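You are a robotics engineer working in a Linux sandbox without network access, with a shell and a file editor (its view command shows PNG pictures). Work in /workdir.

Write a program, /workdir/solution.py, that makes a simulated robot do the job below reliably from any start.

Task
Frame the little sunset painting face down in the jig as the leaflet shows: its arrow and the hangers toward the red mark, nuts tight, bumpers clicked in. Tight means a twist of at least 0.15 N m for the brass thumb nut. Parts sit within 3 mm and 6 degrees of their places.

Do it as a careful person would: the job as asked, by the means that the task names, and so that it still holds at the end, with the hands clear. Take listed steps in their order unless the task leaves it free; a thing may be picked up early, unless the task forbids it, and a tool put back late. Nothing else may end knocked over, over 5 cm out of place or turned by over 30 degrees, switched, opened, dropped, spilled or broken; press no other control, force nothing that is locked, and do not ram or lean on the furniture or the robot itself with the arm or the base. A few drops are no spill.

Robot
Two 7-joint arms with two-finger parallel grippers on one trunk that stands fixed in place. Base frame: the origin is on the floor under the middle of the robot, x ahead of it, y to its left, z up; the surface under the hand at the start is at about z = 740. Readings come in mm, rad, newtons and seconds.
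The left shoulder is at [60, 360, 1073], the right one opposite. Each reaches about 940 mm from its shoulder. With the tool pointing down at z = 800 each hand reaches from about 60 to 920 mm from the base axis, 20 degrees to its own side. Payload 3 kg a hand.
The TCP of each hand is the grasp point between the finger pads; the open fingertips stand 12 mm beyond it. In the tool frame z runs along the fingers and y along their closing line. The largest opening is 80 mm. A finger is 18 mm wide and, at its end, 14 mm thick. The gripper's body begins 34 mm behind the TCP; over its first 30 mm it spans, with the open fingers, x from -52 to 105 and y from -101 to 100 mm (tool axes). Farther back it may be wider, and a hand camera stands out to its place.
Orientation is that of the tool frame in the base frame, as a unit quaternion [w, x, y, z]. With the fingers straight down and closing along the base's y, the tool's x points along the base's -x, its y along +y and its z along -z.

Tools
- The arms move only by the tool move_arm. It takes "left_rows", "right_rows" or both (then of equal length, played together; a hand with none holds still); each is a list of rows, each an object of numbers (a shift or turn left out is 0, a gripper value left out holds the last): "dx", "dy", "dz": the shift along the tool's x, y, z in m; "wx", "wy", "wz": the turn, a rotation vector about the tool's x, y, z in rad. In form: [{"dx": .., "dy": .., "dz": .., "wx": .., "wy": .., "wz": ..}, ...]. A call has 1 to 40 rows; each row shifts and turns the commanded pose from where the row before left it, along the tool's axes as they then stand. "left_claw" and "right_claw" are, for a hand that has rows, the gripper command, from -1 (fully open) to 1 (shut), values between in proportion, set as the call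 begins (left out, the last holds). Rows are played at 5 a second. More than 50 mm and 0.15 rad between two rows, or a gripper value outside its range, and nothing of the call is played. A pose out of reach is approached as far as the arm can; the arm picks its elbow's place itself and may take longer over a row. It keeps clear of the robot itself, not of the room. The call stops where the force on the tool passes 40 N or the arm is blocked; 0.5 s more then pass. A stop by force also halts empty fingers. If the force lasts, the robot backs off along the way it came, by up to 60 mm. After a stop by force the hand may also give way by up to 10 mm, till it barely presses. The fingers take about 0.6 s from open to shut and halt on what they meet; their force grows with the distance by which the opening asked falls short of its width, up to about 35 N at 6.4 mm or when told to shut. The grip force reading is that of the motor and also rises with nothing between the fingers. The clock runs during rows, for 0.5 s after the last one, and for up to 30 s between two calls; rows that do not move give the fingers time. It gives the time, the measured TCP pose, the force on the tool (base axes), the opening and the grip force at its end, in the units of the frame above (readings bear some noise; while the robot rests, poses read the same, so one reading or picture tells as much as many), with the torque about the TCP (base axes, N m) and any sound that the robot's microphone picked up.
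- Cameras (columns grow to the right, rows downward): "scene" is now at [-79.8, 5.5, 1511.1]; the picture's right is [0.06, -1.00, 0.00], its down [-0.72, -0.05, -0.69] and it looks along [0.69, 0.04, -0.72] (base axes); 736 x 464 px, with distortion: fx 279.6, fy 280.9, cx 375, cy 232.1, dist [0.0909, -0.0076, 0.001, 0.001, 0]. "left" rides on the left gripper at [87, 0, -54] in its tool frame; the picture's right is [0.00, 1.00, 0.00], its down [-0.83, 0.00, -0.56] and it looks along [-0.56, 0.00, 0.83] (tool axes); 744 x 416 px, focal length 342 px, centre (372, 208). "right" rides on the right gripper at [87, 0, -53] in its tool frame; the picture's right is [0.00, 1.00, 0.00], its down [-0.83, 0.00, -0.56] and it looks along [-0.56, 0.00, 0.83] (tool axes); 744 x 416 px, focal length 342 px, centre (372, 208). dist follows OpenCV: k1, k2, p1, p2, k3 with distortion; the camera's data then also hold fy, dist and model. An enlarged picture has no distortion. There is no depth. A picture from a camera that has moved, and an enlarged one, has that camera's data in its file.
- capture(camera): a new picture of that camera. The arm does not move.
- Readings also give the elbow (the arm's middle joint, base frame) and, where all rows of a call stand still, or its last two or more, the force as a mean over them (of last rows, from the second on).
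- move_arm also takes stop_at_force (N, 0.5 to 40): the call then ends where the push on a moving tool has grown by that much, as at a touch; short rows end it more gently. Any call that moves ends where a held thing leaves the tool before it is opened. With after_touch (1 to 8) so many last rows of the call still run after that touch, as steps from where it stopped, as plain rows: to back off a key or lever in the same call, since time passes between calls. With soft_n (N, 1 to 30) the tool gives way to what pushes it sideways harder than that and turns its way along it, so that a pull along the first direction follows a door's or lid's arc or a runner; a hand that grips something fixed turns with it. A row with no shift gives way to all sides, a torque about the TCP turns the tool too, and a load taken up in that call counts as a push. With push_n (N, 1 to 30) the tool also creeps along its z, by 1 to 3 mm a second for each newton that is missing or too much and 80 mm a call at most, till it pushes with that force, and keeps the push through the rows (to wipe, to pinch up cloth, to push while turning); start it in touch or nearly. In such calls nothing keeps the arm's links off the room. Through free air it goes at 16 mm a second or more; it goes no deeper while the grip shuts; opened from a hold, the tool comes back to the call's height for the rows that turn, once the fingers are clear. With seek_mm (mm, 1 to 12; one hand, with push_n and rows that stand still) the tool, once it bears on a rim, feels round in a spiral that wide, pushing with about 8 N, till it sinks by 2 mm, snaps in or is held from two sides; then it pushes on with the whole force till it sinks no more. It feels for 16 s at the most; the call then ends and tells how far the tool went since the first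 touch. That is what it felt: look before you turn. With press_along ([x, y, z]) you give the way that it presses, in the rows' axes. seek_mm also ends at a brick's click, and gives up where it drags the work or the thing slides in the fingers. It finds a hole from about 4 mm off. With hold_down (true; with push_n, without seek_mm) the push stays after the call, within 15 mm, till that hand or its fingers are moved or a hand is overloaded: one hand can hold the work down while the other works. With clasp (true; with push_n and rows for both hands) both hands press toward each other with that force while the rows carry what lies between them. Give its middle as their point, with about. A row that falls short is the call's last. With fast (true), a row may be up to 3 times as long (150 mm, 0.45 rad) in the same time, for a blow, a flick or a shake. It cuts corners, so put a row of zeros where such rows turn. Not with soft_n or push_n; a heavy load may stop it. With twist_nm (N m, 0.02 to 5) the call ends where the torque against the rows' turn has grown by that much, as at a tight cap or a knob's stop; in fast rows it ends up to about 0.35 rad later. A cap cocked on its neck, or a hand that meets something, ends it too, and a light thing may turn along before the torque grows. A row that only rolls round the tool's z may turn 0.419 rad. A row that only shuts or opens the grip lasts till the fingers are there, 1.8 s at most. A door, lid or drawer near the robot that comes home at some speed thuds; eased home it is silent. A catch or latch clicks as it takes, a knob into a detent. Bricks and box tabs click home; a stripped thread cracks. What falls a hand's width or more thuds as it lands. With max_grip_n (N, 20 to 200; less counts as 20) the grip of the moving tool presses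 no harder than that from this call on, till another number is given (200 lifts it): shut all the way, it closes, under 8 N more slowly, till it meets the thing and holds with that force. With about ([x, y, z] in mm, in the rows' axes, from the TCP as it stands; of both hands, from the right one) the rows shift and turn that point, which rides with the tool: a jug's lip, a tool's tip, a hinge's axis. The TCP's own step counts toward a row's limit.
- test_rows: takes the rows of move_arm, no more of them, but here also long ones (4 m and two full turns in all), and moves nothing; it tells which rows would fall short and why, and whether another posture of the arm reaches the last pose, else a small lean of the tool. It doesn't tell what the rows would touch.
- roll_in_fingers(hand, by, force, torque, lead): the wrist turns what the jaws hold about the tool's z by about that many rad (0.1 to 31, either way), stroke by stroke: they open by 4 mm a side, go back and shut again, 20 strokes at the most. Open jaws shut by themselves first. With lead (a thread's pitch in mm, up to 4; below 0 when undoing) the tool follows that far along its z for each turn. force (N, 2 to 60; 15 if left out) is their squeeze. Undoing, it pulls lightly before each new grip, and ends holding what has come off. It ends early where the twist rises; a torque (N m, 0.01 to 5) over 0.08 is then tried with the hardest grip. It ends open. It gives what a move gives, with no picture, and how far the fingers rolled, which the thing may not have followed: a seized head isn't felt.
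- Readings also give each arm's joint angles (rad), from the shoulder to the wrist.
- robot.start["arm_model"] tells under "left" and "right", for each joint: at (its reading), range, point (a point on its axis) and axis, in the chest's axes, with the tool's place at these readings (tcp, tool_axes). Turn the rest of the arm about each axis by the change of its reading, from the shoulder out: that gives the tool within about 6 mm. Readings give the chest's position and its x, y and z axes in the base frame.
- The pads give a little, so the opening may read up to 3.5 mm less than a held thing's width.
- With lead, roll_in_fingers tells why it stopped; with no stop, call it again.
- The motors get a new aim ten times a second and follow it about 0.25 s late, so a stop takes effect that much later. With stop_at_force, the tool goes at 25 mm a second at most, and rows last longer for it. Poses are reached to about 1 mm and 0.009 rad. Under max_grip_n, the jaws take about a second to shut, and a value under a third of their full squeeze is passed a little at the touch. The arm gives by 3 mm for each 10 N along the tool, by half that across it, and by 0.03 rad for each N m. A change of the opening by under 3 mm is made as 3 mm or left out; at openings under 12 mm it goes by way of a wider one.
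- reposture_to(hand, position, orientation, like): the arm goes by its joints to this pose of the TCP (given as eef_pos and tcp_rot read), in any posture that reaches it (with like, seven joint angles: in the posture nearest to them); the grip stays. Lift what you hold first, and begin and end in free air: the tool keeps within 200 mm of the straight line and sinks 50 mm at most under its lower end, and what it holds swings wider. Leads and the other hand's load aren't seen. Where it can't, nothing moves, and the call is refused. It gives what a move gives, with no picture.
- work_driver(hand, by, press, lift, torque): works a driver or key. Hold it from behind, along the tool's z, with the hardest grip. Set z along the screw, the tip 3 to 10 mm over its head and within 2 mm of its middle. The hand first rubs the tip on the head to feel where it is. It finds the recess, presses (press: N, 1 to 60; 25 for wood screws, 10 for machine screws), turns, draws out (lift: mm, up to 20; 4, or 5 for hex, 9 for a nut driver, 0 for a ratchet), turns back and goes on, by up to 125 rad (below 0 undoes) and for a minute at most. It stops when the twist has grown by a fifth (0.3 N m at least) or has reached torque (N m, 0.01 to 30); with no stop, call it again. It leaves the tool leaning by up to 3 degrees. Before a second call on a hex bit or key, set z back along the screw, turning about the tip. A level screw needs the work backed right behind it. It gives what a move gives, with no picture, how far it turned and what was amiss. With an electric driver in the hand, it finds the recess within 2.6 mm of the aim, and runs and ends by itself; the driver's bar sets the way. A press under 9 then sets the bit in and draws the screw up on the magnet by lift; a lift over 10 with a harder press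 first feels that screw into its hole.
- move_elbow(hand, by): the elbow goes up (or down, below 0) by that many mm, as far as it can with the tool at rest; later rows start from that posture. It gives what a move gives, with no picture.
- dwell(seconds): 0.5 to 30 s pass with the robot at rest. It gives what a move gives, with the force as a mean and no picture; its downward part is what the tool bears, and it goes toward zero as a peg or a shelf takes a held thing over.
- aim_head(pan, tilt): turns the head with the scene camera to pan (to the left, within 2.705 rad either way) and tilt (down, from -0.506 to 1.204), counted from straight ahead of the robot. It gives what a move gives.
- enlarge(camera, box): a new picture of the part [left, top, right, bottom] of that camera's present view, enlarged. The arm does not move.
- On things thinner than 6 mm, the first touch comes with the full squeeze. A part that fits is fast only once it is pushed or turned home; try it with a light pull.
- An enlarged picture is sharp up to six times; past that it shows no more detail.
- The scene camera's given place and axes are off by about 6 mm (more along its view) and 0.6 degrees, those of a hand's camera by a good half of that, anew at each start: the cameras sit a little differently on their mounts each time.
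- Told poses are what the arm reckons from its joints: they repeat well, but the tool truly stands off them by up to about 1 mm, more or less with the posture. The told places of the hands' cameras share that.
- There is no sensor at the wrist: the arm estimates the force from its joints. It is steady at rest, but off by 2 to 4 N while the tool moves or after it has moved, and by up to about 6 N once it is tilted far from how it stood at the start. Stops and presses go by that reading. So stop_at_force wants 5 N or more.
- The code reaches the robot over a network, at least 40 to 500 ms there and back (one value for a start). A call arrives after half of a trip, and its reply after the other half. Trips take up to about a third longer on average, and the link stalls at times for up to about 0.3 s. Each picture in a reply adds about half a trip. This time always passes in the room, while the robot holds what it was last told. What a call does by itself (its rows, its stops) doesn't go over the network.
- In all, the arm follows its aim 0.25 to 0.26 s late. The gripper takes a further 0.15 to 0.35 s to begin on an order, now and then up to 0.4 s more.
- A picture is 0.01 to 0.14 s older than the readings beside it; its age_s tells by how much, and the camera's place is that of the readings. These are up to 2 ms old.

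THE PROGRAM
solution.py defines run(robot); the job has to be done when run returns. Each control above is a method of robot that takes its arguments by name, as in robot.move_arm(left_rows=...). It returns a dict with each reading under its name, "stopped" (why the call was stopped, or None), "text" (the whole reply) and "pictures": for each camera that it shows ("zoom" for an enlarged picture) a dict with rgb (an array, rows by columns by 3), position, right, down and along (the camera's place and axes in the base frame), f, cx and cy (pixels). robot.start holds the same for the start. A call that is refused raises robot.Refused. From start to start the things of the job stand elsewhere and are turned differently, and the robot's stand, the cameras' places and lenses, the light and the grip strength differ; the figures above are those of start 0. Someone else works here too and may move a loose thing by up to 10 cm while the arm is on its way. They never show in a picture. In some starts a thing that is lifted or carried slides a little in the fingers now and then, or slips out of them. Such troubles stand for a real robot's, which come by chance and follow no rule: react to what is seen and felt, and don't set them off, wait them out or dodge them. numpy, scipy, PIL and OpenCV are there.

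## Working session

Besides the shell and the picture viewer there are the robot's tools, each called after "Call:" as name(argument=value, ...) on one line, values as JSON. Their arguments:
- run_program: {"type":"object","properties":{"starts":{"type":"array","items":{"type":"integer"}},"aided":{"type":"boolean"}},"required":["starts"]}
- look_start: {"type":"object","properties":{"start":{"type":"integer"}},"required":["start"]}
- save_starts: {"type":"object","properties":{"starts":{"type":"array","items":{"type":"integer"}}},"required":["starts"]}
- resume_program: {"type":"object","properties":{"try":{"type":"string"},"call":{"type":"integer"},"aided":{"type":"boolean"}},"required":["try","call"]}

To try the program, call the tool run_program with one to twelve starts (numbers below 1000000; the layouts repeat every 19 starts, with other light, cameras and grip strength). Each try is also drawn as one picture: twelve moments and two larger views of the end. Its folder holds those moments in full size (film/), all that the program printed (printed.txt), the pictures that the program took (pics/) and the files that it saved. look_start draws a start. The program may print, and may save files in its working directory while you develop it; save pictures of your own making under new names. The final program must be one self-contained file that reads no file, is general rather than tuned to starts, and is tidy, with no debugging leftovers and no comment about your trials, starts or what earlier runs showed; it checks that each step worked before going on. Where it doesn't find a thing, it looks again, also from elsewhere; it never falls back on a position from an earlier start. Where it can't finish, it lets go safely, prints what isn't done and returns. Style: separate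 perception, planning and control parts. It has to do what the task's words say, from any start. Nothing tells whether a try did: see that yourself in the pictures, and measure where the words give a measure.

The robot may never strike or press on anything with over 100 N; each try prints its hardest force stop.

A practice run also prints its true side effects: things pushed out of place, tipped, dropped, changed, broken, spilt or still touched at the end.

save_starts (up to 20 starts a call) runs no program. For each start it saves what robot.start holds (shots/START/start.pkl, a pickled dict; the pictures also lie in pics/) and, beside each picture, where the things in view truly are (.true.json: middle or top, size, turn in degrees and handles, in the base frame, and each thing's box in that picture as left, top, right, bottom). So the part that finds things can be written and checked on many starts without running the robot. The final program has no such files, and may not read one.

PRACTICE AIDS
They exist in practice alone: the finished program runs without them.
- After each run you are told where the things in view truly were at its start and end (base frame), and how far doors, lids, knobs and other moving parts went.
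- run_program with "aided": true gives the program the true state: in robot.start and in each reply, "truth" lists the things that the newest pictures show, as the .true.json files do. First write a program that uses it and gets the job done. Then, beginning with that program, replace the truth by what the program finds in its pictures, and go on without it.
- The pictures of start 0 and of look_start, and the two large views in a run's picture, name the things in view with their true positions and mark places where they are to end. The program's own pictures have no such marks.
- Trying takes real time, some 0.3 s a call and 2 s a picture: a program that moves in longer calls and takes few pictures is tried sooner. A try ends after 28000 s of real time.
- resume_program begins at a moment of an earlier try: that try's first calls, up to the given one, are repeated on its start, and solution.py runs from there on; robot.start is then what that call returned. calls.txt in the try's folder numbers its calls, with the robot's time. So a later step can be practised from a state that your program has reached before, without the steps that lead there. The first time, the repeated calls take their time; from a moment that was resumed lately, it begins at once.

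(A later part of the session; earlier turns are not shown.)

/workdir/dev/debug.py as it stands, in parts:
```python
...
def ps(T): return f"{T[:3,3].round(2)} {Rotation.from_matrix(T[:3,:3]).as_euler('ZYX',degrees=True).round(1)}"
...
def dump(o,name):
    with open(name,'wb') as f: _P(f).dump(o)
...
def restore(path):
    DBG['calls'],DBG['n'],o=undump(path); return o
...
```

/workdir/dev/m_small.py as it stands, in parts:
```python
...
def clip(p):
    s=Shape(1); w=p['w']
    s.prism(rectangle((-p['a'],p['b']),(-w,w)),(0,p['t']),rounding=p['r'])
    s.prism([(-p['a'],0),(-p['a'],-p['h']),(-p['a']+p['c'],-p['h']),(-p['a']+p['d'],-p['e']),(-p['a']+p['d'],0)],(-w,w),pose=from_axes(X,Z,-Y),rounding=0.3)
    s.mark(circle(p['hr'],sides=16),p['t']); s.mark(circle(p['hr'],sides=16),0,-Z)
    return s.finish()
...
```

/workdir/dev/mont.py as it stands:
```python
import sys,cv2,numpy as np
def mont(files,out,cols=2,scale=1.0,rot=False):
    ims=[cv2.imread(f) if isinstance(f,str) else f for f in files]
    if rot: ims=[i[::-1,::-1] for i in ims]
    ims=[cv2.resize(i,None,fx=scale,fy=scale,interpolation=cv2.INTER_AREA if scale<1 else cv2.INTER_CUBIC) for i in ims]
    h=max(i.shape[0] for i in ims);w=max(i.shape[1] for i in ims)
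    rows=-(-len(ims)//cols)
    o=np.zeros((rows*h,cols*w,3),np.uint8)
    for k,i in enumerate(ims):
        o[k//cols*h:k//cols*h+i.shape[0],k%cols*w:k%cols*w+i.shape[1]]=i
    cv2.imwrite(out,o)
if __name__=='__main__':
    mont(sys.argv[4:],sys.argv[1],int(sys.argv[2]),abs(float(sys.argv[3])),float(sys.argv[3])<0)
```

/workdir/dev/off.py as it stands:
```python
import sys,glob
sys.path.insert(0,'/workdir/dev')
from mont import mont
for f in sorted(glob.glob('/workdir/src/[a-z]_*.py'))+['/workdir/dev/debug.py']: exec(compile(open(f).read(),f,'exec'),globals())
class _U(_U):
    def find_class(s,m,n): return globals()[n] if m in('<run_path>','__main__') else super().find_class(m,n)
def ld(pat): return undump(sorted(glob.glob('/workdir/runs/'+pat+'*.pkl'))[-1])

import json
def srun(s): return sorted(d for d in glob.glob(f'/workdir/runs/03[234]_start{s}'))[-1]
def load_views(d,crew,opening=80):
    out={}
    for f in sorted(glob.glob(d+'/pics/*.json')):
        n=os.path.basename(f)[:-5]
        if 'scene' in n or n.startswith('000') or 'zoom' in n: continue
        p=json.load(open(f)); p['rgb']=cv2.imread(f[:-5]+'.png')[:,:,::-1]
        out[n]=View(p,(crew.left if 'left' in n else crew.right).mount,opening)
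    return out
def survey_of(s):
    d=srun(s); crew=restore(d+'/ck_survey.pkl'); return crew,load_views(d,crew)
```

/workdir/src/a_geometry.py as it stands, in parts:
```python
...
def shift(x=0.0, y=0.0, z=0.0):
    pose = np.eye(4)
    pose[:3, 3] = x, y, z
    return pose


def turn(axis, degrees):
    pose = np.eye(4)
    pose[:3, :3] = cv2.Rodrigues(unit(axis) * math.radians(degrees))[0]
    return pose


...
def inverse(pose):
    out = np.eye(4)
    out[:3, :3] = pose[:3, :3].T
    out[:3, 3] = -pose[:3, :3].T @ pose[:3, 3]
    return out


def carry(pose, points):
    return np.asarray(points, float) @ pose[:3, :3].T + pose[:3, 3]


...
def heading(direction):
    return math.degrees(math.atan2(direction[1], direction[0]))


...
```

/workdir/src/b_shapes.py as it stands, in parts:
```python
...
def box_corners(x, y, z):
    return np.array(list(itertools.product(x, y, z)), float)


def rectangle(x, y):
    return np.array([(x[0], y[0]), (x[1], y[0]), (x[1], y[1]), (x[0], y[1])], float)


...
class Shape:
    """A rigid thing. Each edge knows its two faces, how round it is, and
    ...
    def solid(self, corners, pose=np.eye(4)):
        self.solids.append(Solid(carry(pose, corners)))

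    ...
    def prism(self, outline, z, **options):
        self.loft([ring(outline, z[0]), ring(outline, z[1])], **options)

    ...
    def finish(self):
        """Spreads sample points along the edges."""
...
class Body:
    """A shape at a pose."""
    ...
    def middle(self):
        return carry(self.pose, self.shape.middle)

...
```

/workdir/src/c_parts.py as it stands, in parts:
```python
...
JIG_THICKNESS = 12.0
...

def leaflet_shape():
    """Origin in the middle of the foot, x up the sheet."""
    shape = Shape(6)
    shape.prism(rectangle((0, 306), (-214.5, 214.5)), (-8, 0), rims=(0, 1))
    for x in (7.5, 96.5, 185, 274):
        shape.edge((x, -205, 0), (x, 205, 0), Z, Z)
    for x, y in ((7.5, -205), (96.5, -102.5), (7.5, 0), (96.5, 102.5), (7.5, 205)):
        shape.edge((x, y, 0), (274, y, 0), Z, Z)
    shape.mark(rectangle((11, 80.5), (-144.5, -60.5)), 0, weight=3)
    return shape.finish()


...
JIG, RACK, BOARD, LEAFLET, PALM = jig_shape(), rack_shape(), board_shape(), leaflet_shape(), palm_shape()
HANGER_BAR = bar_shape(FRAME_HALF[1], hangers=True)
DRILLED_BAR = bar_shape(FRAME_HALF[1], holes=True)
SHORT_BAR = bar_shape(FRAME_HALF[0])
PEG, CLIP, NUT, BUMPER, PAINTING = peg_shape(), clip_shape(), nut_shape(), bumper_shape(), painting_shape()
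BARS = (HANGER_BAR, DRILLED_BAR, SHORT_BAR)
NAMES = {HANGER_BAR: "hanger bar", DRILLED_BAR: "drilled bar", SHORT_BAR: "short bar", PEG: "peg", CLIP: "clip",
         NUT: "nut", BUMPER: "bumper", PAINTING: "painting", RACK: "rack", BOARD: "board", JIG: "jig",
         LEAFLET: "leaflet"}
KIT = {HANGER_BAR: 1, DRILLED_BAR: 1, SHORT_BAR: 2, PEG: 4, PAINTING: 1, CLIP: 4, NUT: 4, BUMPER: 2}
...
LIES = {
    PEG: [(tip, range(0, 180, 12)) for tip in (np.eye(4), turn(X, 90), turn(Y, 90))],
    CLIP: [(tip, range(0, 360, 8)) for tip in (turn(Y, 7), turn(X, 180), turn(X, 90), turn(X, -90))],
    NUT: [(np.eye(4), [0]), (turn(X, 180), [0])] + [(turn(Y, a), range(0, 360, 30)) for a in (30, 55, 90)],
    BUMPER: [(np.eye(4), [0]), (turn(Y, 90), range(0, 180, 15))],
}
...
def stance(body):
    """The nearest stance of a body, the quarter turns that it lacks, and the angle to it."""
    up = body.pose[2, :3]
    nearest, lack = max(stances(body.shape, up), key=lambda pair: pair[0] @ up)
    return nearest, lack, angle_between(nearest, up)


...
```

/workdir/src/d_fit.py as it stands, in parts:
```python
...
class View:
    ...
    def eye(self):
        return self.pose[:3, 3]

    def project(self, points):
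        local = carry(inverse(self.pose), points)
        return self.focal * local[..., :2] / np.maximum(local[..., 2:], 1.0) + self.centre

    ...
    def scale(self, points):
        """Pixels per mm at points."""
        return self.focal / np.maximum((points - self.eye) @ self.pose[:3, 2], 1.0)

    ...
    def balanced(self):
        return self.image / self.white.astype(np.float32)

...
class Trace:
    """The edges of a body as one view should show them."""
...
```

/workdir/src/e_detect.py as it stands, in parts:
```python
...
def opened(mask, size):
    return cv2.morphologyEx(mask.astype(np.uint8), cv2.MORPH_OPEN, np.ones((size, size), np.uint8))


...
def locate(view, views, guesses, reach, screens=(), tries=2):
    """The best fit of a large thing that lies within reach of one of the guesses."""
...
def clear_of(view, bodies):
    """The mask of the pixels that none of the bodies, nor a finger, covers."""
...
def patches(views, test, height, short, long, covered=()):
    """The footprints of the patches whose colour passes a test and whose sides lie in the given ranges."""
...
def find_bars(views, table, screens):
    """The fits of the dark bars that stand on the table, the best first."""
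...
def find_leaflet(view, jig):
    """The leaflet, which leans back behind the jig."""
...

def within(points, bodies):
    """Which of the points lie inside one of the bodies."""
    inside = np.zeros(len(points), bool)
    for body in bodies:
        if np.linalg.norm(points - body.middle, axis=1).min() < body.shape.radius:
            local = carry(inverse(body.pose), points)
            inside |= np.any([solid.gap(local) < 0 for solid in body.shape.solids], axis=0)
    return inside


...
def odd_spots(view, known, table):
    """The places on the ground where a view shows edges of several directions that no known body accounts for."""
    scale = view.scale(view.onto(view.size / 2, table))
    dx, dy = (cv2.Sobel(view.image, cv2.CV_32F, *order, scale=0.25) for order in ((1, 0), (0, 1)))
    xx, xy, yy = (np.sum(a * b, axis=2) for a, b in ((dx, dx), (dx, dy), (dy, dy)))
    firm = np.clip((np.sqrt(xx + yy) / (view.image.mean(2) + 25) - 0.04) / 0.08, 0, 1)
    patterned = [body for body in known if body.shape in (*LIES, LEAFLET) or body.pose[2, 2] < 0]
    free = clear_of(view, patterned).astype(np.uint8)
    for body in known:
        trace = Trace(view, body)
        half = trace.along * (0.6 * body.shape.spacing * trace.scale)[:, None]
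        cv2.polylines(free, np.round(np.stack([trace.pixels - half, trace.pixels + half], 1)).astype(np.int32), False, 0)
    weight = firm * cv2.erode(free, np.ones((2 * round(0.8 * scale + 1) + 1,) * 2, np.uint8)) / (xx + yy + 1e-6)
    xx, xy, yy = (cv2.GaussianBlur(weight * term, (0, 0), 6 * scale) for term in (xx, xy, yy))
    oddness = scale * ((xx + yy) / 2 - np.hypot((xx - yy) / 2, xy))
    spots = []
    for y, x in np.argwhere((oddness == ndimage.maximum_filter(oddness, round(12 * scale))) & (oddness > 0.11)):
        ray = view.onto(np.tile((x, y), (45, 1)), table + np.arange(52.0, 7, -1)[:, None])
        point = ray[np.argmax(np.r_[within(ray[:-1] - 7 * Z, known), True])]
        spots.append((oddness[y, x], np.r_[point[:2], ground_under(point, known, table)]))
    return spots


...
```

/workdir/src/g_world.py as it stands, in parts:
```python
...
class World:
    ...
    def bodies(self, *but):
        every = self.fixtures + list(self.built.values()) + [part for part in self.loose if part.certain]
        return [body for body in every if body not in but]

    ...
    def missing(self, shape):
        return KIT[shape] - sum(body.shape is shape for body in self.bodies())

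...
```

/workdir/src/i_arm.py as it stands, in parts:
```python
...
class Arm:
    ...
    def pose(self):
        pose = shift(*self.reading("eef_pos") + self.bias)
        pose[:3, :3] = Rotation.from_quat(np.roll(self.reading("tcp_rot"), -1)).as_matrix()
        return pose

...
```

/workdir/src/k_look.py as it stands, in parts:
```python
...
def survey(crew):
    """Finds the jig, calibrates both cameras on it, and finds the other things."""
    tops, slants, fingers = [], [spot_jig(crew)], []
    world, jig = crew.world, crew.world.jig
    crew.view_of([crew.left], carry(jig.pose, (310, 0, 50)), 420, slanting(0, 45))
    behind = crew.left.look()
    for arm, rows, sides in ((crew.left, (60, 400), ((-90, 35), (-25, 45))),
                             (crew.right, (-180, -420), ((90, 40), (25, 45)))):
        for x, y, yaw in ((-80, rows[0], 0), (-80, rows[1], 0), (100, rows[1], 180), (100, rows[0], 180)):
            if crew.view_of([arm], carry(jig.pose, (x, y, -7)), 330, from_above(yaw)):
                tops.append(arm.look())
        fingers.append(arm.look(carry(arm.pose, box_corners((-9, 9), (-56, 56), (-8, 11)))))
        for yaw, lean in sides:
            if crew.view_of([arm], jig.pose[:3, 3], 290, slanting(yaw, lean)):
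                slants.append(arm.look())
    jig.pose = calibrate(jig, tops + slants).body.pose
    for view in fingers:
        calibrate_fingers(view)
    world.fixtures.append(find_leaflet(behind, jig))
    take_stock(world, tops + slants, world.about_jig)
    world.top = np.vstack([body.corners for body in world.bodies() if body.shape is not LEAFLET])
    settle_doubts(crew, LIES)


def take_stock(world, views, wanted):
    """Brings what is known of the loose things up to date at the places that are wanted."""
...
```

View /tmp/m.png

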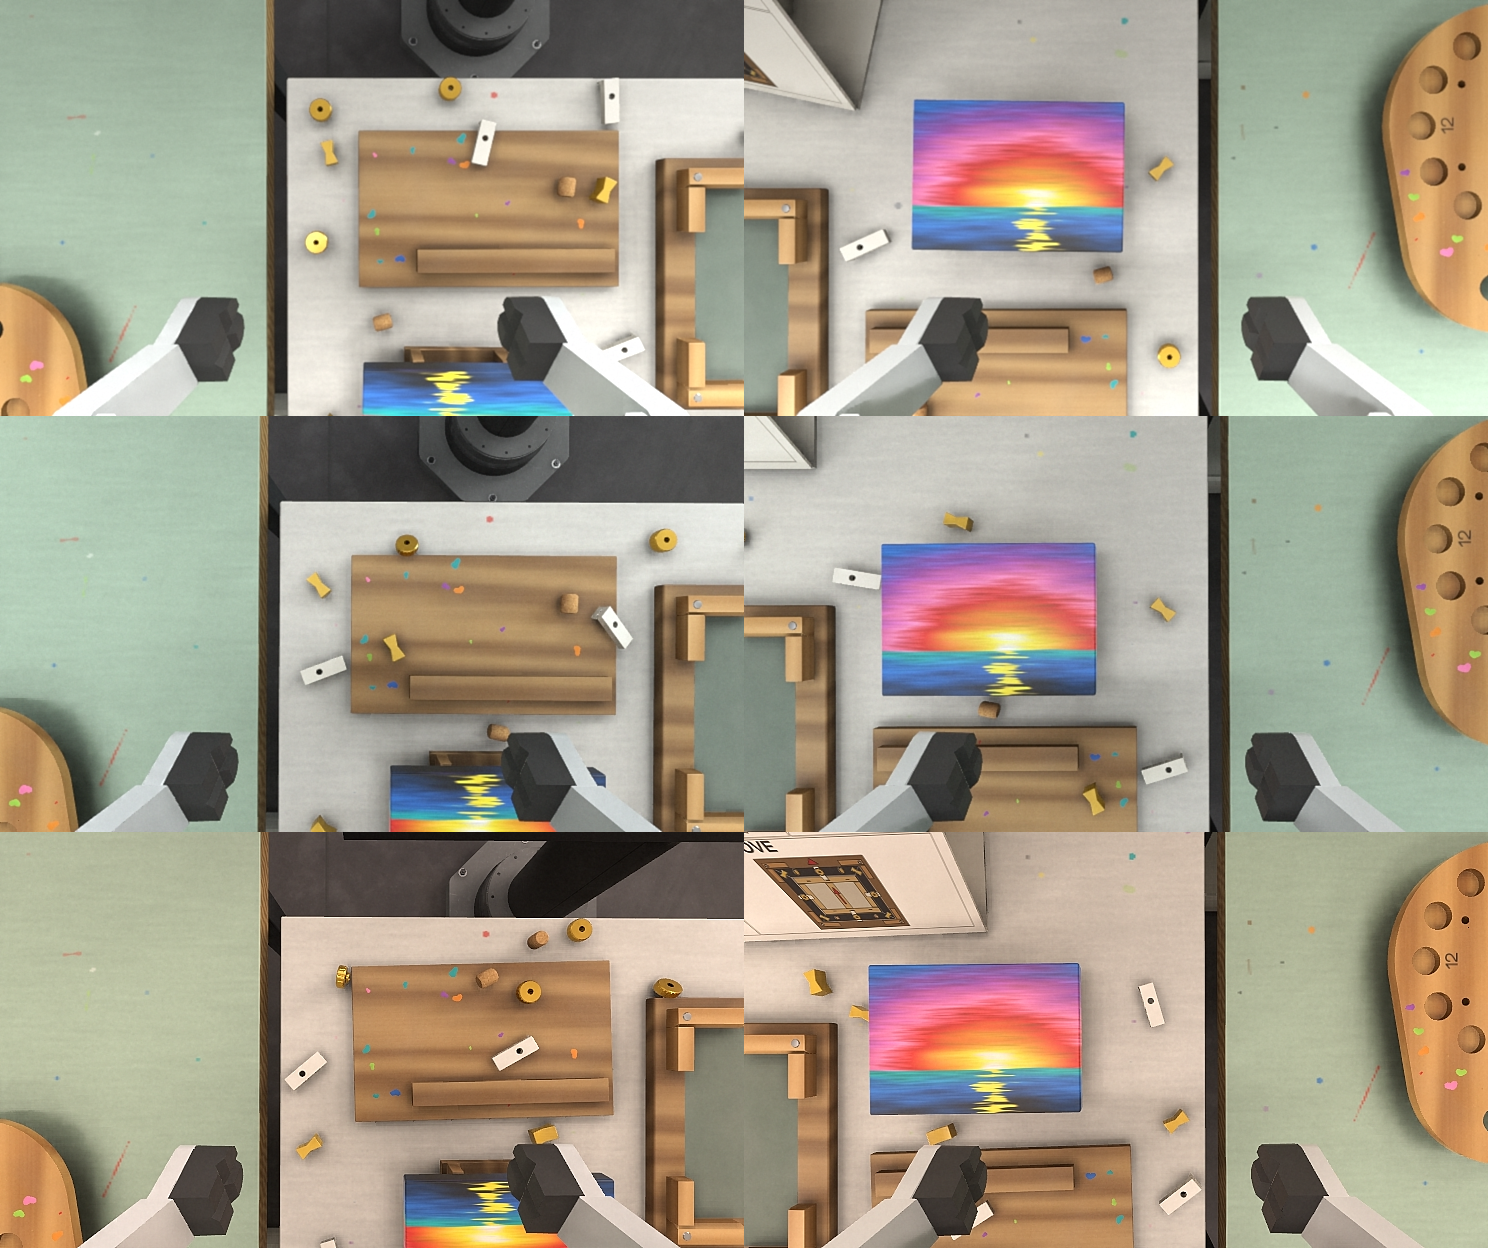

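```bash
cd /workdir; python3 - <<'E'
import re
def sub(f,a,b,n=1):
    s=open(f).read(); assert s.count(a)>=1,(f,a); open(f,'w').write(s.replace(a,b,n))
sub('src/c_parts.py','''def leaflet_shape():''','''def easel_kit_shape():
    """The kit of the next work place: a tray of parts, and a canvas that stands behind it."""
    shape = Shape(4)
    shape.prism(rectangle((-100, 100), (-95, 95)), (0, 6.5), rounding=0.5, rims=(0.3, 1))
    shape.prism(rectangle((146, 205), (-66, 54)), (0, 6.5), rounding=0.5, rims=(0.3, 1))
    shape.prism(rectangle((167.5, 183.5), (-97, 81)), (8, 135), rounding=0.8)
    shape.solid(box_corners((-95, 78), (-84, 95), (0, 36)))
    shape.solid(box_corners((0, 80), (0, 80), (0, 80)))
    return shape.finish()


def leaflet_shape():''')
sub('src/c_parts.py','''HANGER_BAR = bar_shape''','''EASEL_KIT = easel_kit_shape()
HANGER_BAR = bar_shape''')
sub('src/c_parts.py','''LEAFLET: "leaflet"}''','''LEAFLET: "leaflet", EASEL_KIT: "easel kit"}''')
sub('src/e_detect.py','''def within(points, bodies):''','''def find_easel_kit(views, jig):
    """The things of the next work place, which begins to the left of the bars."""
    guesses = [Body(EASEL_KIT, jig.pose @ shift(0, 600, -JIG_THICKNESS) @ turn(Z, yaw)) for yaw in range(-6, 7, 2)]
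    views = sorted(views, key=lambda view: -len(Trace(view, guesses[0]).chosen))
    match = max((locate(view, views, guesses, 110) for view in views[:2]), key=lambda match: match.merit)
    return match.body if match.support > 0.3 else None


def within(points, bodies):''')
sub('src/e_detect.py','(*LIES, LEAFLET) or','(*LIES, LEAFLET, EASEL_KIT) or')
sub('src/k_look.py','''    world.fixtures.append(find_leaflet(behind, jig))
''','''    world.fixtures += filter(None, [find_leaflet(behind, jig), find_easel_kit(tops, jig)])
''')
E
cat >> dev/off.py <<'E'
import re
def truth(s):
    t=open('/workdir/survey.txt').read().split('== start ')[s+1]; out=[]
    for l in t.split('\n')[1:]:
        m=re.match(r'\s+(.*?) \[(.*?)\] \[.*?\] (\S+) (\S+)',l)
        if m:
            n=m[1]; sh=next(v for k,v in (('nut',NUT),('drilled',DRILLED_BAR),('hanger',HANGER_BAR),('short',SHORT_BAR),('painting',PAINTING),('clip',CLIP),('peg',PEG)) if k in n)
            out.append((sh,np.array(eval(m[2])),float(m[3]),float(m[4])))
    return out
def survey_views(s):
    crew,V=survey_of(s); V=list(V.values())
    n=14+(s==3)+0; 
    return crew,V
def compare(w,s):
    left=[p for p in w.loose]; out=[]
    for sh,m,yaw,tilt in truth(s):
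        c=[p for p in left if p.shape is sh and np.linalg.norm((p.middle-m)[:2])<6]
        if c:
            left.remove(c[0])
            if c[0].support<0.62: out.append(f"weak {NAMES[sh]}{m} {c[0].support:.2f}")
        else: out.append(f"MISSED {NAMES[sh]}{m}")
    J=inverse(w.jig.pose)
    return out,' '.join(f"{NAMES[p.shape][:2]}{p.support*100:.0f}@{carry(J,p.middle)[:2].round().astype(int)}" for p in left)
E
cat > /tmp/a.py <<'E'
exec(open('/workdir/dev/off.py').read())
for s in range(19):
    crew,V=survey_of(s); w=crew.world; J=inverse(w.jig.pose); V=list(V.values())
    t=time.time(); k=find_easel_kit(V[1:14],w.jig)
    print(s,k and ps(J@k.pose),round(time.time()-t,1),len(V),[carry(J,v.eye).round().astype(int).tolist() for v in V[:2]])
E
python3 /tmp/a.py
```

```text
0 None 0.3 14 [[-194, -102, 445], [18, -1, 351]]
1 None 0.3 14 [[-96, -5, 450], [15, 2, 347]]
2 [-34.26 638.27 -15.67] [-0.3  0.   0. ] 0.3 14 [[-194, -7, 454], [13, 0, 349]]
3 [-39.61 638.51 -10.41] [ 0.3  0.  -0. ] 0.3 14 [[-49, -8, 449], [16, 1, 346]]
4 None 0.3 14 [[5, 144, 445], [18, 5, 346]]
5 [-38.61 633.56 -14.54] [-0.1 -0.   0. ] 0.3 14 [[-94, 48, 450], [15, 2, 350]]
6 [-39.05 631.58 -13.41] [-0.6 -0.   0. ] 0.3 14 [[-147, 90, 453], [10, -1, 346]]
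7 None 0.3 14 [[-53, -51, 456], [13, -1, 343]]
8 None 0.3 14 [[-49, -58, 457], [12, 1, 345]]
9 None 0.3 14 [[-198, -54, 457], [11, 6, 346]]
10 None 0.3 14 [[-198, -2, 457], [13, -1, 347]]
11 None 0.3 14 [[-100, 93, 454], [13, -7, 346]]
12 None 0.3 14 [[-147, -4, 451], [16, 1, 349]]
13 None 0.2 14 [[-147, -52, 452], [13, 2, 347]]
14 None 0.3 14 [[-194, 42, 456], [13, 2, 349]]
15 [-38.33 632.23 -13.41] [ 0.6 -0.   0. ] 0.3 14 [[-48, 42, 448], [17, 0, 346]]
16 [-37.99 636.19 -14.61] [-2.2  0.  -0. ] 0.2 15 [[-47, -107, 450], [-99, -311, 459]]
17 [-39.06 637.31 -13.45] [-1.  0. -0.] 0.3 14 [[-101, -105, 457], [13, -2, 345]]
18 None 0.3 14 [[-152, -2, 458], [12, -2, 344]]
```

```bash
cd /workdir; python3 - <<'E'
def sub(f,a,b,n=1):
    s=open(f).read(); assert s.count(a)>=1,(f,a); open(f,'w').write(s.replace(a,b,n))
sub('src/e_detect.py','''    guesses = [Body(EASEL_KIT, jig.pose @ shift(0, 600, -JIG_THICKNESS) @ turn(Z, yaw)) for yaw in range(-6, 7, 2)]
    views = sorted(views, key=lambda view: -len(Trace(view, guesses[0]).chosen))
    match = max((locate(view, views, guesses, 110) for view in views[:2]), key=lambda match: match.merit)
''','''    guesses = [Body(EASEL_KIT, jig.pose @ shift(x, y, -JIG_THICKNESS) @ turn(Z, yaw))
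               for x in range(-120, 121, 20) for y in range(560, 721, 20) for yaw in (-2, 0, 2)]
    views = sorted(views, key=lambda view: -view.eye[1])[:2]
    match = max((locate(view, views, guesses, 15) for view in views), key=lambda match: match.merit)
''')
sub('src/e_detect.py','return match.body if match.support > 0.3 else None','print(round(match.support,2),end=" ");return match.body if match.support > 0.3 else None')
E
python3 /tmp/a.py
```

```text
0.53 0 [-39.97 642.37 -12.05] [ 0.1 -0.  -0. ] 1.5 14 [[-194, -102, 445], [18, -1, 351]]
0.62 1 [-39.51 640.02  -9.54] [ 0.2 -0.  -0. ] 1.4 14 [[-96, -5, 450], [15, 2, 347]]
0.73 2 [-39.88 639.75  -9.68] [ 0.1  0.  -0. ] 1.4 14 [[-194, -7, 454], [13, 0, 349]]
0.61 3 [-39.28 639.89  -9.57] [ 0.2  0.  -0. ] 1.4 14 [[-49, -8, 449], [16, 1, 346]]
0.71 4 [-39.94 640.05 -10.34] [ 0.1  0.  -0. ] 1.4 14 [[5, 144, 445], [18, 5, 346]]
0.74 5 [-39.95 640.26  -9.73] [ 0.1  0.  -0. ] 1.4 14 [[-94, 48, 450], [15, 2, 350]]
0.66 6 [-40.24 640.63 -10.96] [-0.1 -0.  -0. ] 1.4 14 [[-147, 90, 453], [10, -1, 346]]
0.72 7 [-40.67 640.63 -11.13] [ 0.1 -0.  -0. ] 1.4 14 [[-53, -51, 456], [13, -1, 343]]
0.72 8 [-40.05 640.37 -10.18] [ 0. -0. -0.] 1.4 14 [[-49, -58, 457], [12, 1, 345]]
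0.46 9 [-39.31 644.59 -12.39] [-0.2 -0.  -0. ] 1.3 14 [[-198, -54, 457], [11, 6, 346]]
0.76 10 [-39.86 639.91 -10.06] [ 0.2  0.  -0. ] 1.4 14 [[-198, -2, 457], [13, -1, 347]]
0.74 11 [-39.9  640.26  -9.79] [ 0.1  0.  -0. ] 1.4 14 [[-100, 93, 454], [13, -7, 346]]
0.74 12 [-40.18 640.29  -9.74] [ 0.1  0.  -0. ] 1.4 14 [[-147, -4, 451], [16, 1, 349]]
0.5 13 [-39.95 641.88 -11.85] [ 0.1 -0.  -0. ] 1.4 14 [[-147, -52, 452], [13, 2, 347]]
0.59 14 [-40.62 640.92 -11.05] [ 0. -0. -0.] 1.4 14 [[-194, 42, 456], [13, 2, 349]]
0.66 15 [-39.47 639.92  -9.74] [ 0.2  0.  -0. ] 1.5 14 [[-48, 42, 448], [17, 0, 346]]
0.68 16 [-40.27 640.31 -10.83] [-0. -0. -0.] 1.4 15 [[-47, -107, 450], [-99, -311, 459]]
0.71 17 [-40.4  640.66 -10.67] [ 0.1 -0.  -0. ] 1.4 14 [[-101, -105, 457], [13, -2, 345]]
0.64 18 [-40.06 640.13 -10.03] [ 0.2  0.  -0. ] 1.4 14 [[-152, -2, 458], [12, -2, 344]]
```

```bash
cd /workdir; sed -i 's/print(round(match.support,2),end=" ");//' src/e_detect.py; sed -i 's/(0, 6.5), rounding=0.5, rims=(0.3, 1))/(0, 8), rounding=0.5, rims=(0.3, 1))/; s/(-97, 81)), (8, 135)/(-97, 81)), (10, 137)/' src/c_parts.py
cat >> dev/off.py <<'E'
def restock(s):
    crew,V=survey_of(s); V=list(V.values()); w=crew.world; J=inverse(w.jig.pose)
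    V=V[1:] if s==16 else V
    V=[V[0]]+V[2:14]
    tops=[v for v in V[1:] if v.pose[2,2]<-0.85]; slants=[v for v in V if v not in tops]
    w.loose=[]; w.fixtures=[b for b in w.fixtures if b.shape in (JIG,LEAFLET)]+[find_easel_kit(tops,w.jig)]
    take_stock(w,tops+slants,w.about_jig)
    w.top=np.vstack([b.corners for b in w.bodies() if b.shape is not LEAFLET])
    return crew,tops+slants
E
cat > /tmp/st.py <<'E'
exec(open('/workdir/dev/off.py').read())
os.makedirs('/workdir/dev/stock',exist_ok=True)
for s in map(int,sys.argv[1:]):
    t=time.time(); crew,V=restock(s); w=crew.world
    print(s,f"{time.time()-t:.0f}s",*compare(w,s),{NAMES[k]:w.missing(k) for k in KIT if w.missing(k)},flush=True)
    dump((0,0,crew),f'/workdir/dev/stock/{s}.pkl')
E
export OMP_NUM_THREADS=1 OPENBLAS_NUM_THREADS=1; python3 /tmp/st.py 0 1 2 3 4 5 6 7 8 9 > /tmp/o1 2>&1 & python3 /tmp/st.py 10 11 12 13 14 15 16 17 18 >/tmp/o2 2>&1; wait; cat /tmp/o1 /tmp/o2
```

```text
Still running in the background as job /tmp/bash_jobs.1000/41e711892b6e (pid 5596).
```

```bash
cat /tmp/o1 /tmp/o2
```

```text
0 83s ['weak nut[ 530. -124.  753.] 0.61', 'weak clip[661. -86. 756.] 0.60'] bu80@[ -90 -464] nu74@[-173  -58] bu77@[-174 -192] bu40@[ -22 -373] bu42@[  63 -272] {}
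1 92s [] bu89@[-129 -480] bu69@[ -97 -204] nu61@[ -49 -433] {}
2 84s [] bu84@[ -49 -464] bu86@[-155 -469] nu66@[ 107 -430] bu44@[  53 -293] {}
3 94s ['MISSED short bar[636. 575. 760.]'] bu83@[ -46 -472] bu83@[-171 -108] nu74@[-160 -455] bu42@[ 180 -513] bu44@[ 257 -514] {'short bar': 1}
4 111s ['weak clip[342.   3. 750.] 0.54'] nu73@[-185 -214] bu77@[-175 -256] cl50@[-132   50] bu60@[-137 -307] bu45@[222 -17] bu93@[  55 -276] {'clip': 1, 'bumper': -1}
5 86s [] bu85@[-173 -251] bu85@[  48 -375] nu66@[   7 -167] bu42@[-137 -428] {}
10 90s ['weak clip[500. -88. 743.] 0.61', 'weak clip[ 541. -212.  748.] 0.57'] bu85@[  37 -412] nu75@[-166 -470] bu60@[ -92 -240] {}
11 97s ['weak clip[ 761. -163.  743.] 0.61'] bu85@[ 165 -117] bu84@[  10 -443] nu72@[ 170 -435] {}
12 79s ['weak peg[583. -72. 751.] 0.41'] bu86@[  48 -209] bu86@[ 126 -168] nu73@[-184 -403] cl45@[-146 -398] bu43@[ -25 -187] {'peg': 1}
13 93s [] bu81@[  30 -354] bu67@[-142 -202] nu62@[ -82 -410] bu43@[240  30] bu41@[223  36] {}
14 83s [] pe88@[ 198 -267] bu83@[  20 -296] bu65@[-101 -234] cl42@[ -30 -440] {}
15 94s [] bu85@[  90 -416] nu76@[  14 -408] bu79@[ -31 -218] cl41@[-124 -477] bu41@[251 -44] bu43@[ -81 -426] bu55@[ 150 -257] {}
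```

```bash
cat /tmp/o1 /tmp/o2 | grep -E '^(6|7|8|9|16|17|18) '; cd /workdir; cat >> dev/off.py <<'E'
def crop(v,point,bodies=(),r=30,size=240):
    c=v.project(point); k=size/(2*r*v.scale(point)); M=np.c_[np.eye(2)*k,size/2-k*c]
    im=cv2.warpAffine(np.ascontiguousarray(v.rgb[:,:,::-1]),M,(size,size),flags=cv2.INTER_CUBIC).clip(0,255).astype(np.uint8)
    for i,b in enumerate(bodies):
        for p in Trace(v,b).pixels:
            x,y=np.round(k*(p-c)+size/2).astype(int)
            if 0<=x<size and 0<=y<size: im[y:y+1,x:x+1]=((255,60,0),(0,0,255),(0,200,0))[i%3]
    return np.ascontiguousarray(im[::-1,::-1])
E
cat > /tmp/a.py <<'E'
exec(open('/workdir/dev/off.py').read())
ims=[]
for s,pts in ((4,((55,-276),(-137,-307),(-132,50))),(12,((-42,-178),)),(10,((-134,-316),)),(15,((150,-257),))):
    crew=restore(f'/workdir/dev/stock/{s}.pkl'); w=crew.world
    for q in pts:
        P=carry(w.jig.pose,(*q,0)); ps_=sorted([p for p in w.loose if np.linalg.norm((p.middle-P)[:2])<15],key=lambda p:-p.support)
        print(s,[(NAMES[p.shape],round(p.support,2),stance(p)[1:],len(p.views),p.middle.round()) for p in ps_])
        for v in (ps_[0].views*3)[:3]: ims.append(crop(v,ps_[0].middle,ps_))
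mont(ims,'/tmp/m.png',6,1.0)
E
python3 /tmp/a.py
```

```text
6 96s [] bu86@[  43 -190] bu83@[  69 -438] nu67@[179 -72] cl43@[ -55 -435] cl47@[-116 -435] bu41@[ -69 -427] {}
7 85s ['weak clip[407. -11. 753.] 0.56'] nu73@[-167 -401] bu62@[-110 -354] bu58@[ -17 -420] {}
8 95s ['weak short bar[623. 608. 760.] 0.61', 'MISSED peg[ 371. -260.  751.]'] bu84@[-181 -271] bu79@[ -89 -453] nu73@[-158 -489] cl50@[-166 -241] cl45@[-155 -400] {'peg': 1}
9 85s ['weak nut[558. -75. 753.] 0.61'] bu83@[-164 -322] bu83@[ 243 -312] nu63@[ -66 -299] {}
16 90s [] bu87@[-183 -221] bu87@[  68 -472] nu69@[ 103 -166] cl44@[ -80 -435] cl54@[205 472] bu40@[ 120 -511] nu51@[168 486] {}
17 106s ['MISSED drilled bar[577. 406. 760.]'] bu85@[-177 -267] bu82@[-172 -416] nu69@[  58 -464] cl43@[ -67 -440] bu48@[232  92] bu40@[218  92] {'drilled bar': 1}
18 89s ['weak nut[ 574. -168.  753.] 0.61', 'weak nut[678. -48. 749.] 0.59', 'weak clip[ 446. -244.  743.] 0.60'] bu82@[ 102 -435] bu76@[  21 -428] nu68@[  41 -205] cl41@[-147 -315] bu52@[ 173 -214] bu50@[ 167 -230] {}
4 [('bumper', np.float64(0.93), (0, 2.076905497517631), 2, array([ 531., -321.,  756.]))]
4 [('bumper', np.float64(0.6), (1, 1.6716118929261603), 3, array([ 339., -352.,  754.]))]
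4 [('clip', np.float64(0.54), (0, 4.460897768460846), 3, array([343.,   2., 745.])), ('clip', np.float64(0.5), (2, 7.314350896189224), 3, array([344.,   5., 755.]))]
12 [('peg', np.float64(0.41), (0, 8.850475108983632), 3, array([581., -70., 754.]))]
10 [('clip', np.float64(0.57), (2, 2.481243801101083), 3, array([ 541., -212.,  754.]))]
15 [('bumper', np.float64(0.55), (0, 1.919731279285722), 2, array([ 676., -202.,  757.]))]
```

View /tmp/m.png

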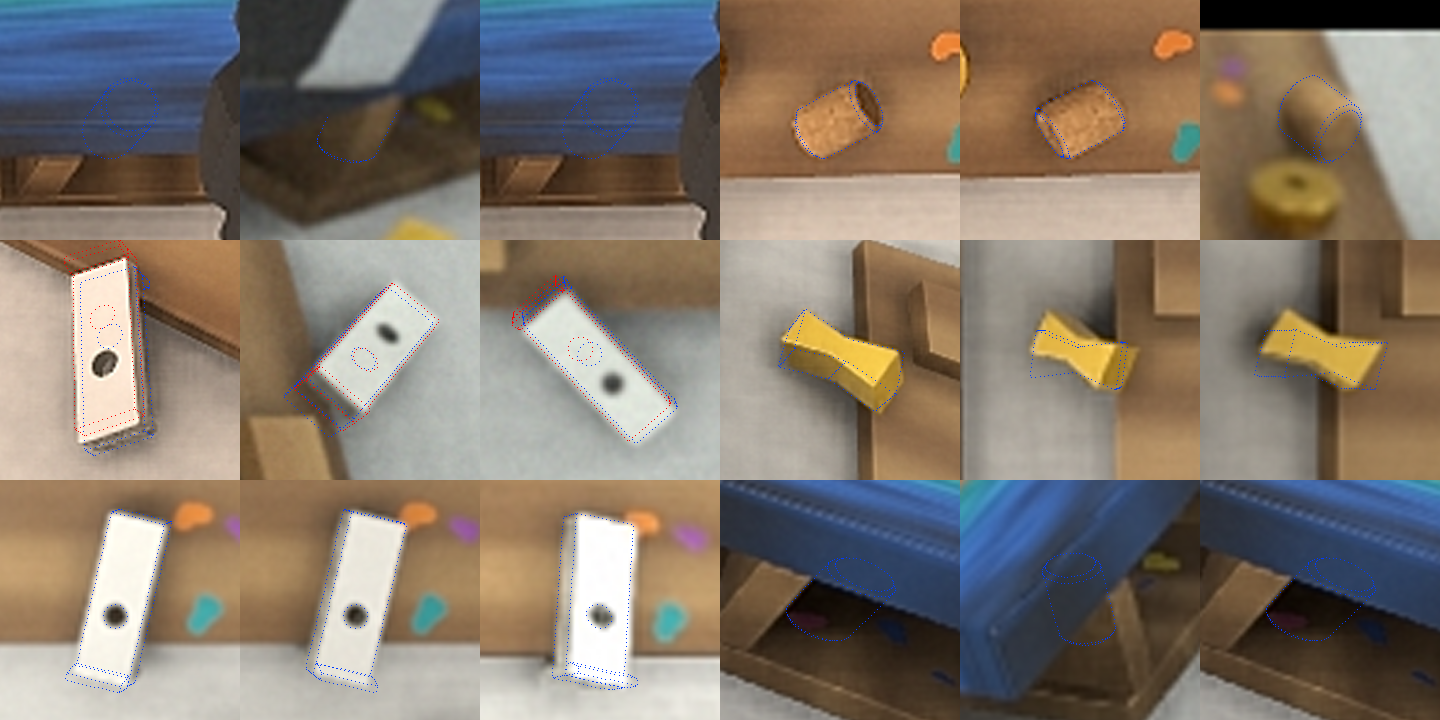

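```bash
cd /workdir; cat > /tmp/a.py <<'E'
exec(open('/workdir/dev/off.py').read())
def dark(red, green, blue):
    return (red + green + blue < 1.6) & (green < 1.03 * red) & (blue > 0.6 * red)
ims=[]
for s in (3,17):
    crew,V=survey_of(s); V=list(V.values()); w=restore(f'/workdir/dev/stock/{s}.pkl').world
    hid=[b for b in w.bodies() if b.shape is not LEAFLET and b.shape not in LIES]
    for k in (2,3,4,5):
        v=V[k]; m=opened(dark(*v.balanced.transpose(2,0,1))&clear_of(v,hid),5)
        im=v.rgb[:,:,::-1].astype(np.uint8).copy(); im[m>0,2]=200; ims.append(im)
        for _,pose,sides in patches([v],dark,w.table+10,(10,230),(50,430),hid): print(s,k,ps(pose),np.round(sides),v.white)
mont(ims,'/tmp/m.png',4,0.5)
E
python3 /tmp/a.py
```

```text
3 2 [ 614.45 -150.52  750.21] [102.6   0.    0. ] [26. 66.] [204.51 209.62 205.86]
3 3 [595.36 582.71 750.21] [79.7  0.   0. ] [39. 99.] [209.74 215.05 211.05]
3 4 [784.74 253.33 750.21] [40.3  0.   0. ] [23. 66.] [216.31 221.81 217.86]
3 4 [634.73 574.18 750.21] [80.1  0.   0. ] [ 37. 180.] [216.31 221.81 217.86]
3 5 [796.82 170.33 750.21] [177.1   0.    0. ] [24. 83.] [230.73 235.06 230.09]
3 5 [ 649.99 -144.69  750.21] [96.8  0.   0. ] [ 23. 122.] [230.73 235.06 230.09]
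17 2 [525.94 396.61 750.46] [96.1  0.   0. ] [ 39. 127.] [247.56 238.14 222.86]
17 2 [650.01 -31.91 750.46] [97.  0.  0.] [22. 97.] [247.56 238.14 222.86]
17 3 [551.7  403.56 750.46] [95.8  0.   0. ] [ 46. 182.] [241.38 232.49 217.63]
17 3 [593.74 508.28 750.46] [92.3  0.   0. ] [ 27. 101.] [241.38 232.49 217.63]
17 4 [612.93 409.36 750.46] [95.8  0.   0. ] [ 45. 159.] [237.46 227.43 210.71]
17 5 [667.59 -30.67 750.46] [91.9  0.   0. ] [ 27. 121.] [254.42 254.37 242.92]
17 5 [637.65 408.58 750.46] [95.8  0.   0. ] [ 40. 109.] [254.42 254.37 242.92]
17 5 [497.46 382.55 750.46] [64.1  0.   0. ] [35. 74.] [254.42 254.37 242.92]
```

View /tmp/m.png

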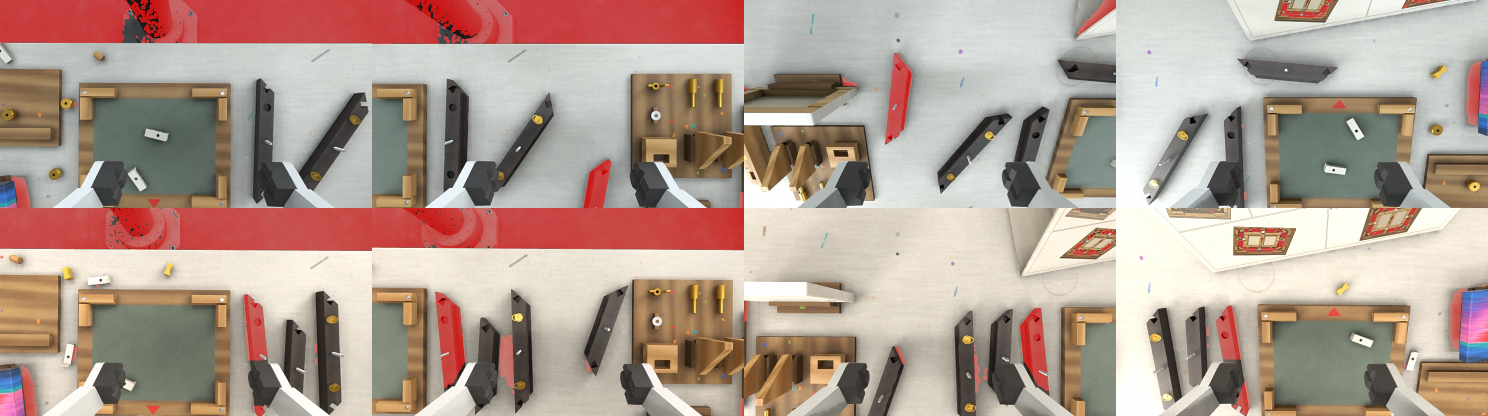

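```bash
cd /workdir; cat > /tmp/a.py <<'E'
exec(open('/workdir/dev/off.py').read())
_l=locate
def locate(view,views,guesses,reach,screens=(),tries=2):
    m=_l(view,views,guesses,reach,screens,tries); print('  loc',V.index(view),round(reach),NAMES[m.body.shape],m.body.middle.round(),round(heading(m.body.pose[:3,0])),round(m.support,2),round(m.evidence),m.supports.round(2)); return m
for s in (3,17):
    crew,V=survey_of(s); V=list(V.values()); w=restore(f'/workdir/dev/stock/{s}.pkl').world
    V=[V[0]]+V[2:14]; tops=[v for v in V[1:] if v.pose[2,2]<-0.85]; V=tops+[v for v in V if v not in tops]
    hid=[b for b in w.bodies() if b.shape is not LEAFLET and b.shape not in LIES and b.shape not in BARS]
    print(s,[(NAMES[m.body.shape],round(m.support,2)) for m in find_bars(V,w.table,hid)])
E
python3 /tmp/a.py
```

```text
  loc 0 28 hanger bar [512. 314. 760.] -1 0.78 4077 [0.76 0.79 0.8  0.8  0.82 0.8  0.8  0.73 0.8 ]
  loc 0 30 hanger bar [526. 439. 760.] -34 0.76 3668 [0.72 0.85 0.79 0.76 0.73 0.74 0.71 0.76]
  loc 1 74 hanger bar [661. 570. 761.] 170 0.53 1424 [0.8  0.51 0.37 0.48 0.69]
  loc 2 65 short bar [692. 202. 761.] 85 0.78 3532 [0.83 0.9  0.83 0.79 0.78 0.7  0.77 0.72]
  loc 3 62 short bar [ 653. -156.  760.] 7 0.21 596 [0.25 0.18 0.1  0.03 0.41 0.11 0.19 0.22 0.39]
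  loc 9 67 short bar [ 675. -149.  760.] -173 0.21 644 [0.24 0.11 0.27 0.01 0.27 0.2  0.52 0.17 0.15]
  loc 11 56 hanger bar [786. 175. 761.] -94 0.2 1002 [0.12 0.17 0.2  0.2  0.14 0.24 0.19 0.24]
  loc 11 67 short bar [266. 324. 760.] 122 0.06 87 [0.02 0.07 0.12 0.   0.09 0.21]
  loc 12 63 short bar [ 650. -156.  760.] 7 0.22 623 [0.2  0.17 0.12 0.03 0.44 0.13 0.25 0.23 0.37]
  loc 3 62 short bar [ 653. -156.  760.] 7 0.21 596 [0.25 0.18 0.1  0.03 0.41 0.11 0.19 0.22 0.39]
  loc 5 45 hanger bar [ 310. -284.  763.] 90 0.34 619 [0.16 0.34 0.37]
  loc 5 45 hanger bar [ 309. -131.  761.] 90 0.31 836 [0.26 0.34 0.33 0.15 0.29 0.42]
  loc 9 67 short bar [ 675. -149.  760.] -173 0.21 644 [0.24 0.11 0.27 0.01 0.27 0.2  0.52 0.17 0.15]
  loc 11 56 hanger bar [786. 175. 761.] -94 0.2 1002 [0.12 0.17 0.2  0.2  0.14 0.24 0.19 0.24]
  loc 11 67 short bar [266. 324. 760.] 122 0.06 87 [0.02 0.07 0.12 0.   0.09 0.21]
  loc 12 63 short bar [ 650. -156.  760.] 7 0.22 623 [0.2  0.17 0.12 0.03 0.44 0.13 0.25 0.23 0.37]
3 [('drilled bar', np.float64(0.78)), ('short bar', np.float64(0.78)), ('hanger bar', np.float64(0.76)), ('drilled bar', np.float64(0.53))]
  loc 0 32 hanger bar [571. 540. 760.] 2 0.71 3623 [0.78 0.8  0.76 0.8  0.72 0.54 0.6 ]
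  loc 0 59 short bar [551. 404. 761.] 6 0.64 3048 [0.77 0.67 0.48 0.68 0.85 0.87 0.65 0.54 0.53 0.62]
  loc 0 58 short bar [601. 475. 761.] -3 0.74 2880 [0.77 0.8  0.82 0.82 0.71 0.89 0.59 0.69]
  loc 0 74 short bar [710. -34. 760.] -178 0.12 394 [0.23 0.13 0.15 0.   0.12 0.09 0.26 0.08 0.07]
  loc 1 34 short bar [527. 691. 761.] 161 0.8 1315 [0.86 0.81 0.77 0.62]
  loc 1 73 hanger bar [571. 540. 761.] 2 0.77 2097 [0.77 0.83 0.79 0.9  0.68 0.73 0.64]
  loc 3 63 short bar [656. -42. 761.] 6 0.21 572 [0.22 0.2  0.27 0.12 0.15 0.25 0.14 0.24 0.21 0.15]
  loc 5 44 hanger bar [ 560. -327.  763.] 180 0.28 939 [0.42 0.32 0.39 0.24 0.1  0.35]
  loc 9 64 short bar [677. -31. 763.] -173 0.14 481 [0.16 0.12 0.12 0.   0.1  0.17 0.27 0.17 0.1 ]
  loc 12 62 short bar [658. -40. 761.] 12 0.18 544 [0.17 0.19 0.2  0.09 0.16 0.19 0.2  0.19 0.15]
  loc 0 74 short bar [710. -34. 760.] -178 0.12 394 [0.23 0.13 0.15 0.   0.12 0.09 0.26 0.08 0.07]
  loc 1 73 hanger bar [571. 540. 761.] 2 0.77 2097 [0.77 0.83 0.79 0.9  0.68 0.73 0.64]
  loc 3 63 short bar [656. -42. 761.] 6 0.21 572 [0.22 0.2  0.27 0.12 0.15 0.25 0.14 0.24 0.21 0.15]
  loc 5 44 hanger bar [ 560. -327.  763.] 180 0.28 939 [0.42 0.32 0.39 0.24 0.1  0.35]
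  loc 9 64 short bar [677. -31. 763.] -173 0.14 481 [0.16 0.12 0.12 0.   0.1  0.17 0.27 0.17 0.1 ]
  loc 12 62 short bar [658. -40. 761.] 12 0.18 544 [0.17 0.19 0.2  0.09 0.16 0.19 0.2  0.19 0.15]
17 [('short bar', np.float64(0.8)), ('short bar', np.float64(0.74)), ('hanger bar', np.float64(0.71)), ('short bar', np.float64(0.64))]
```

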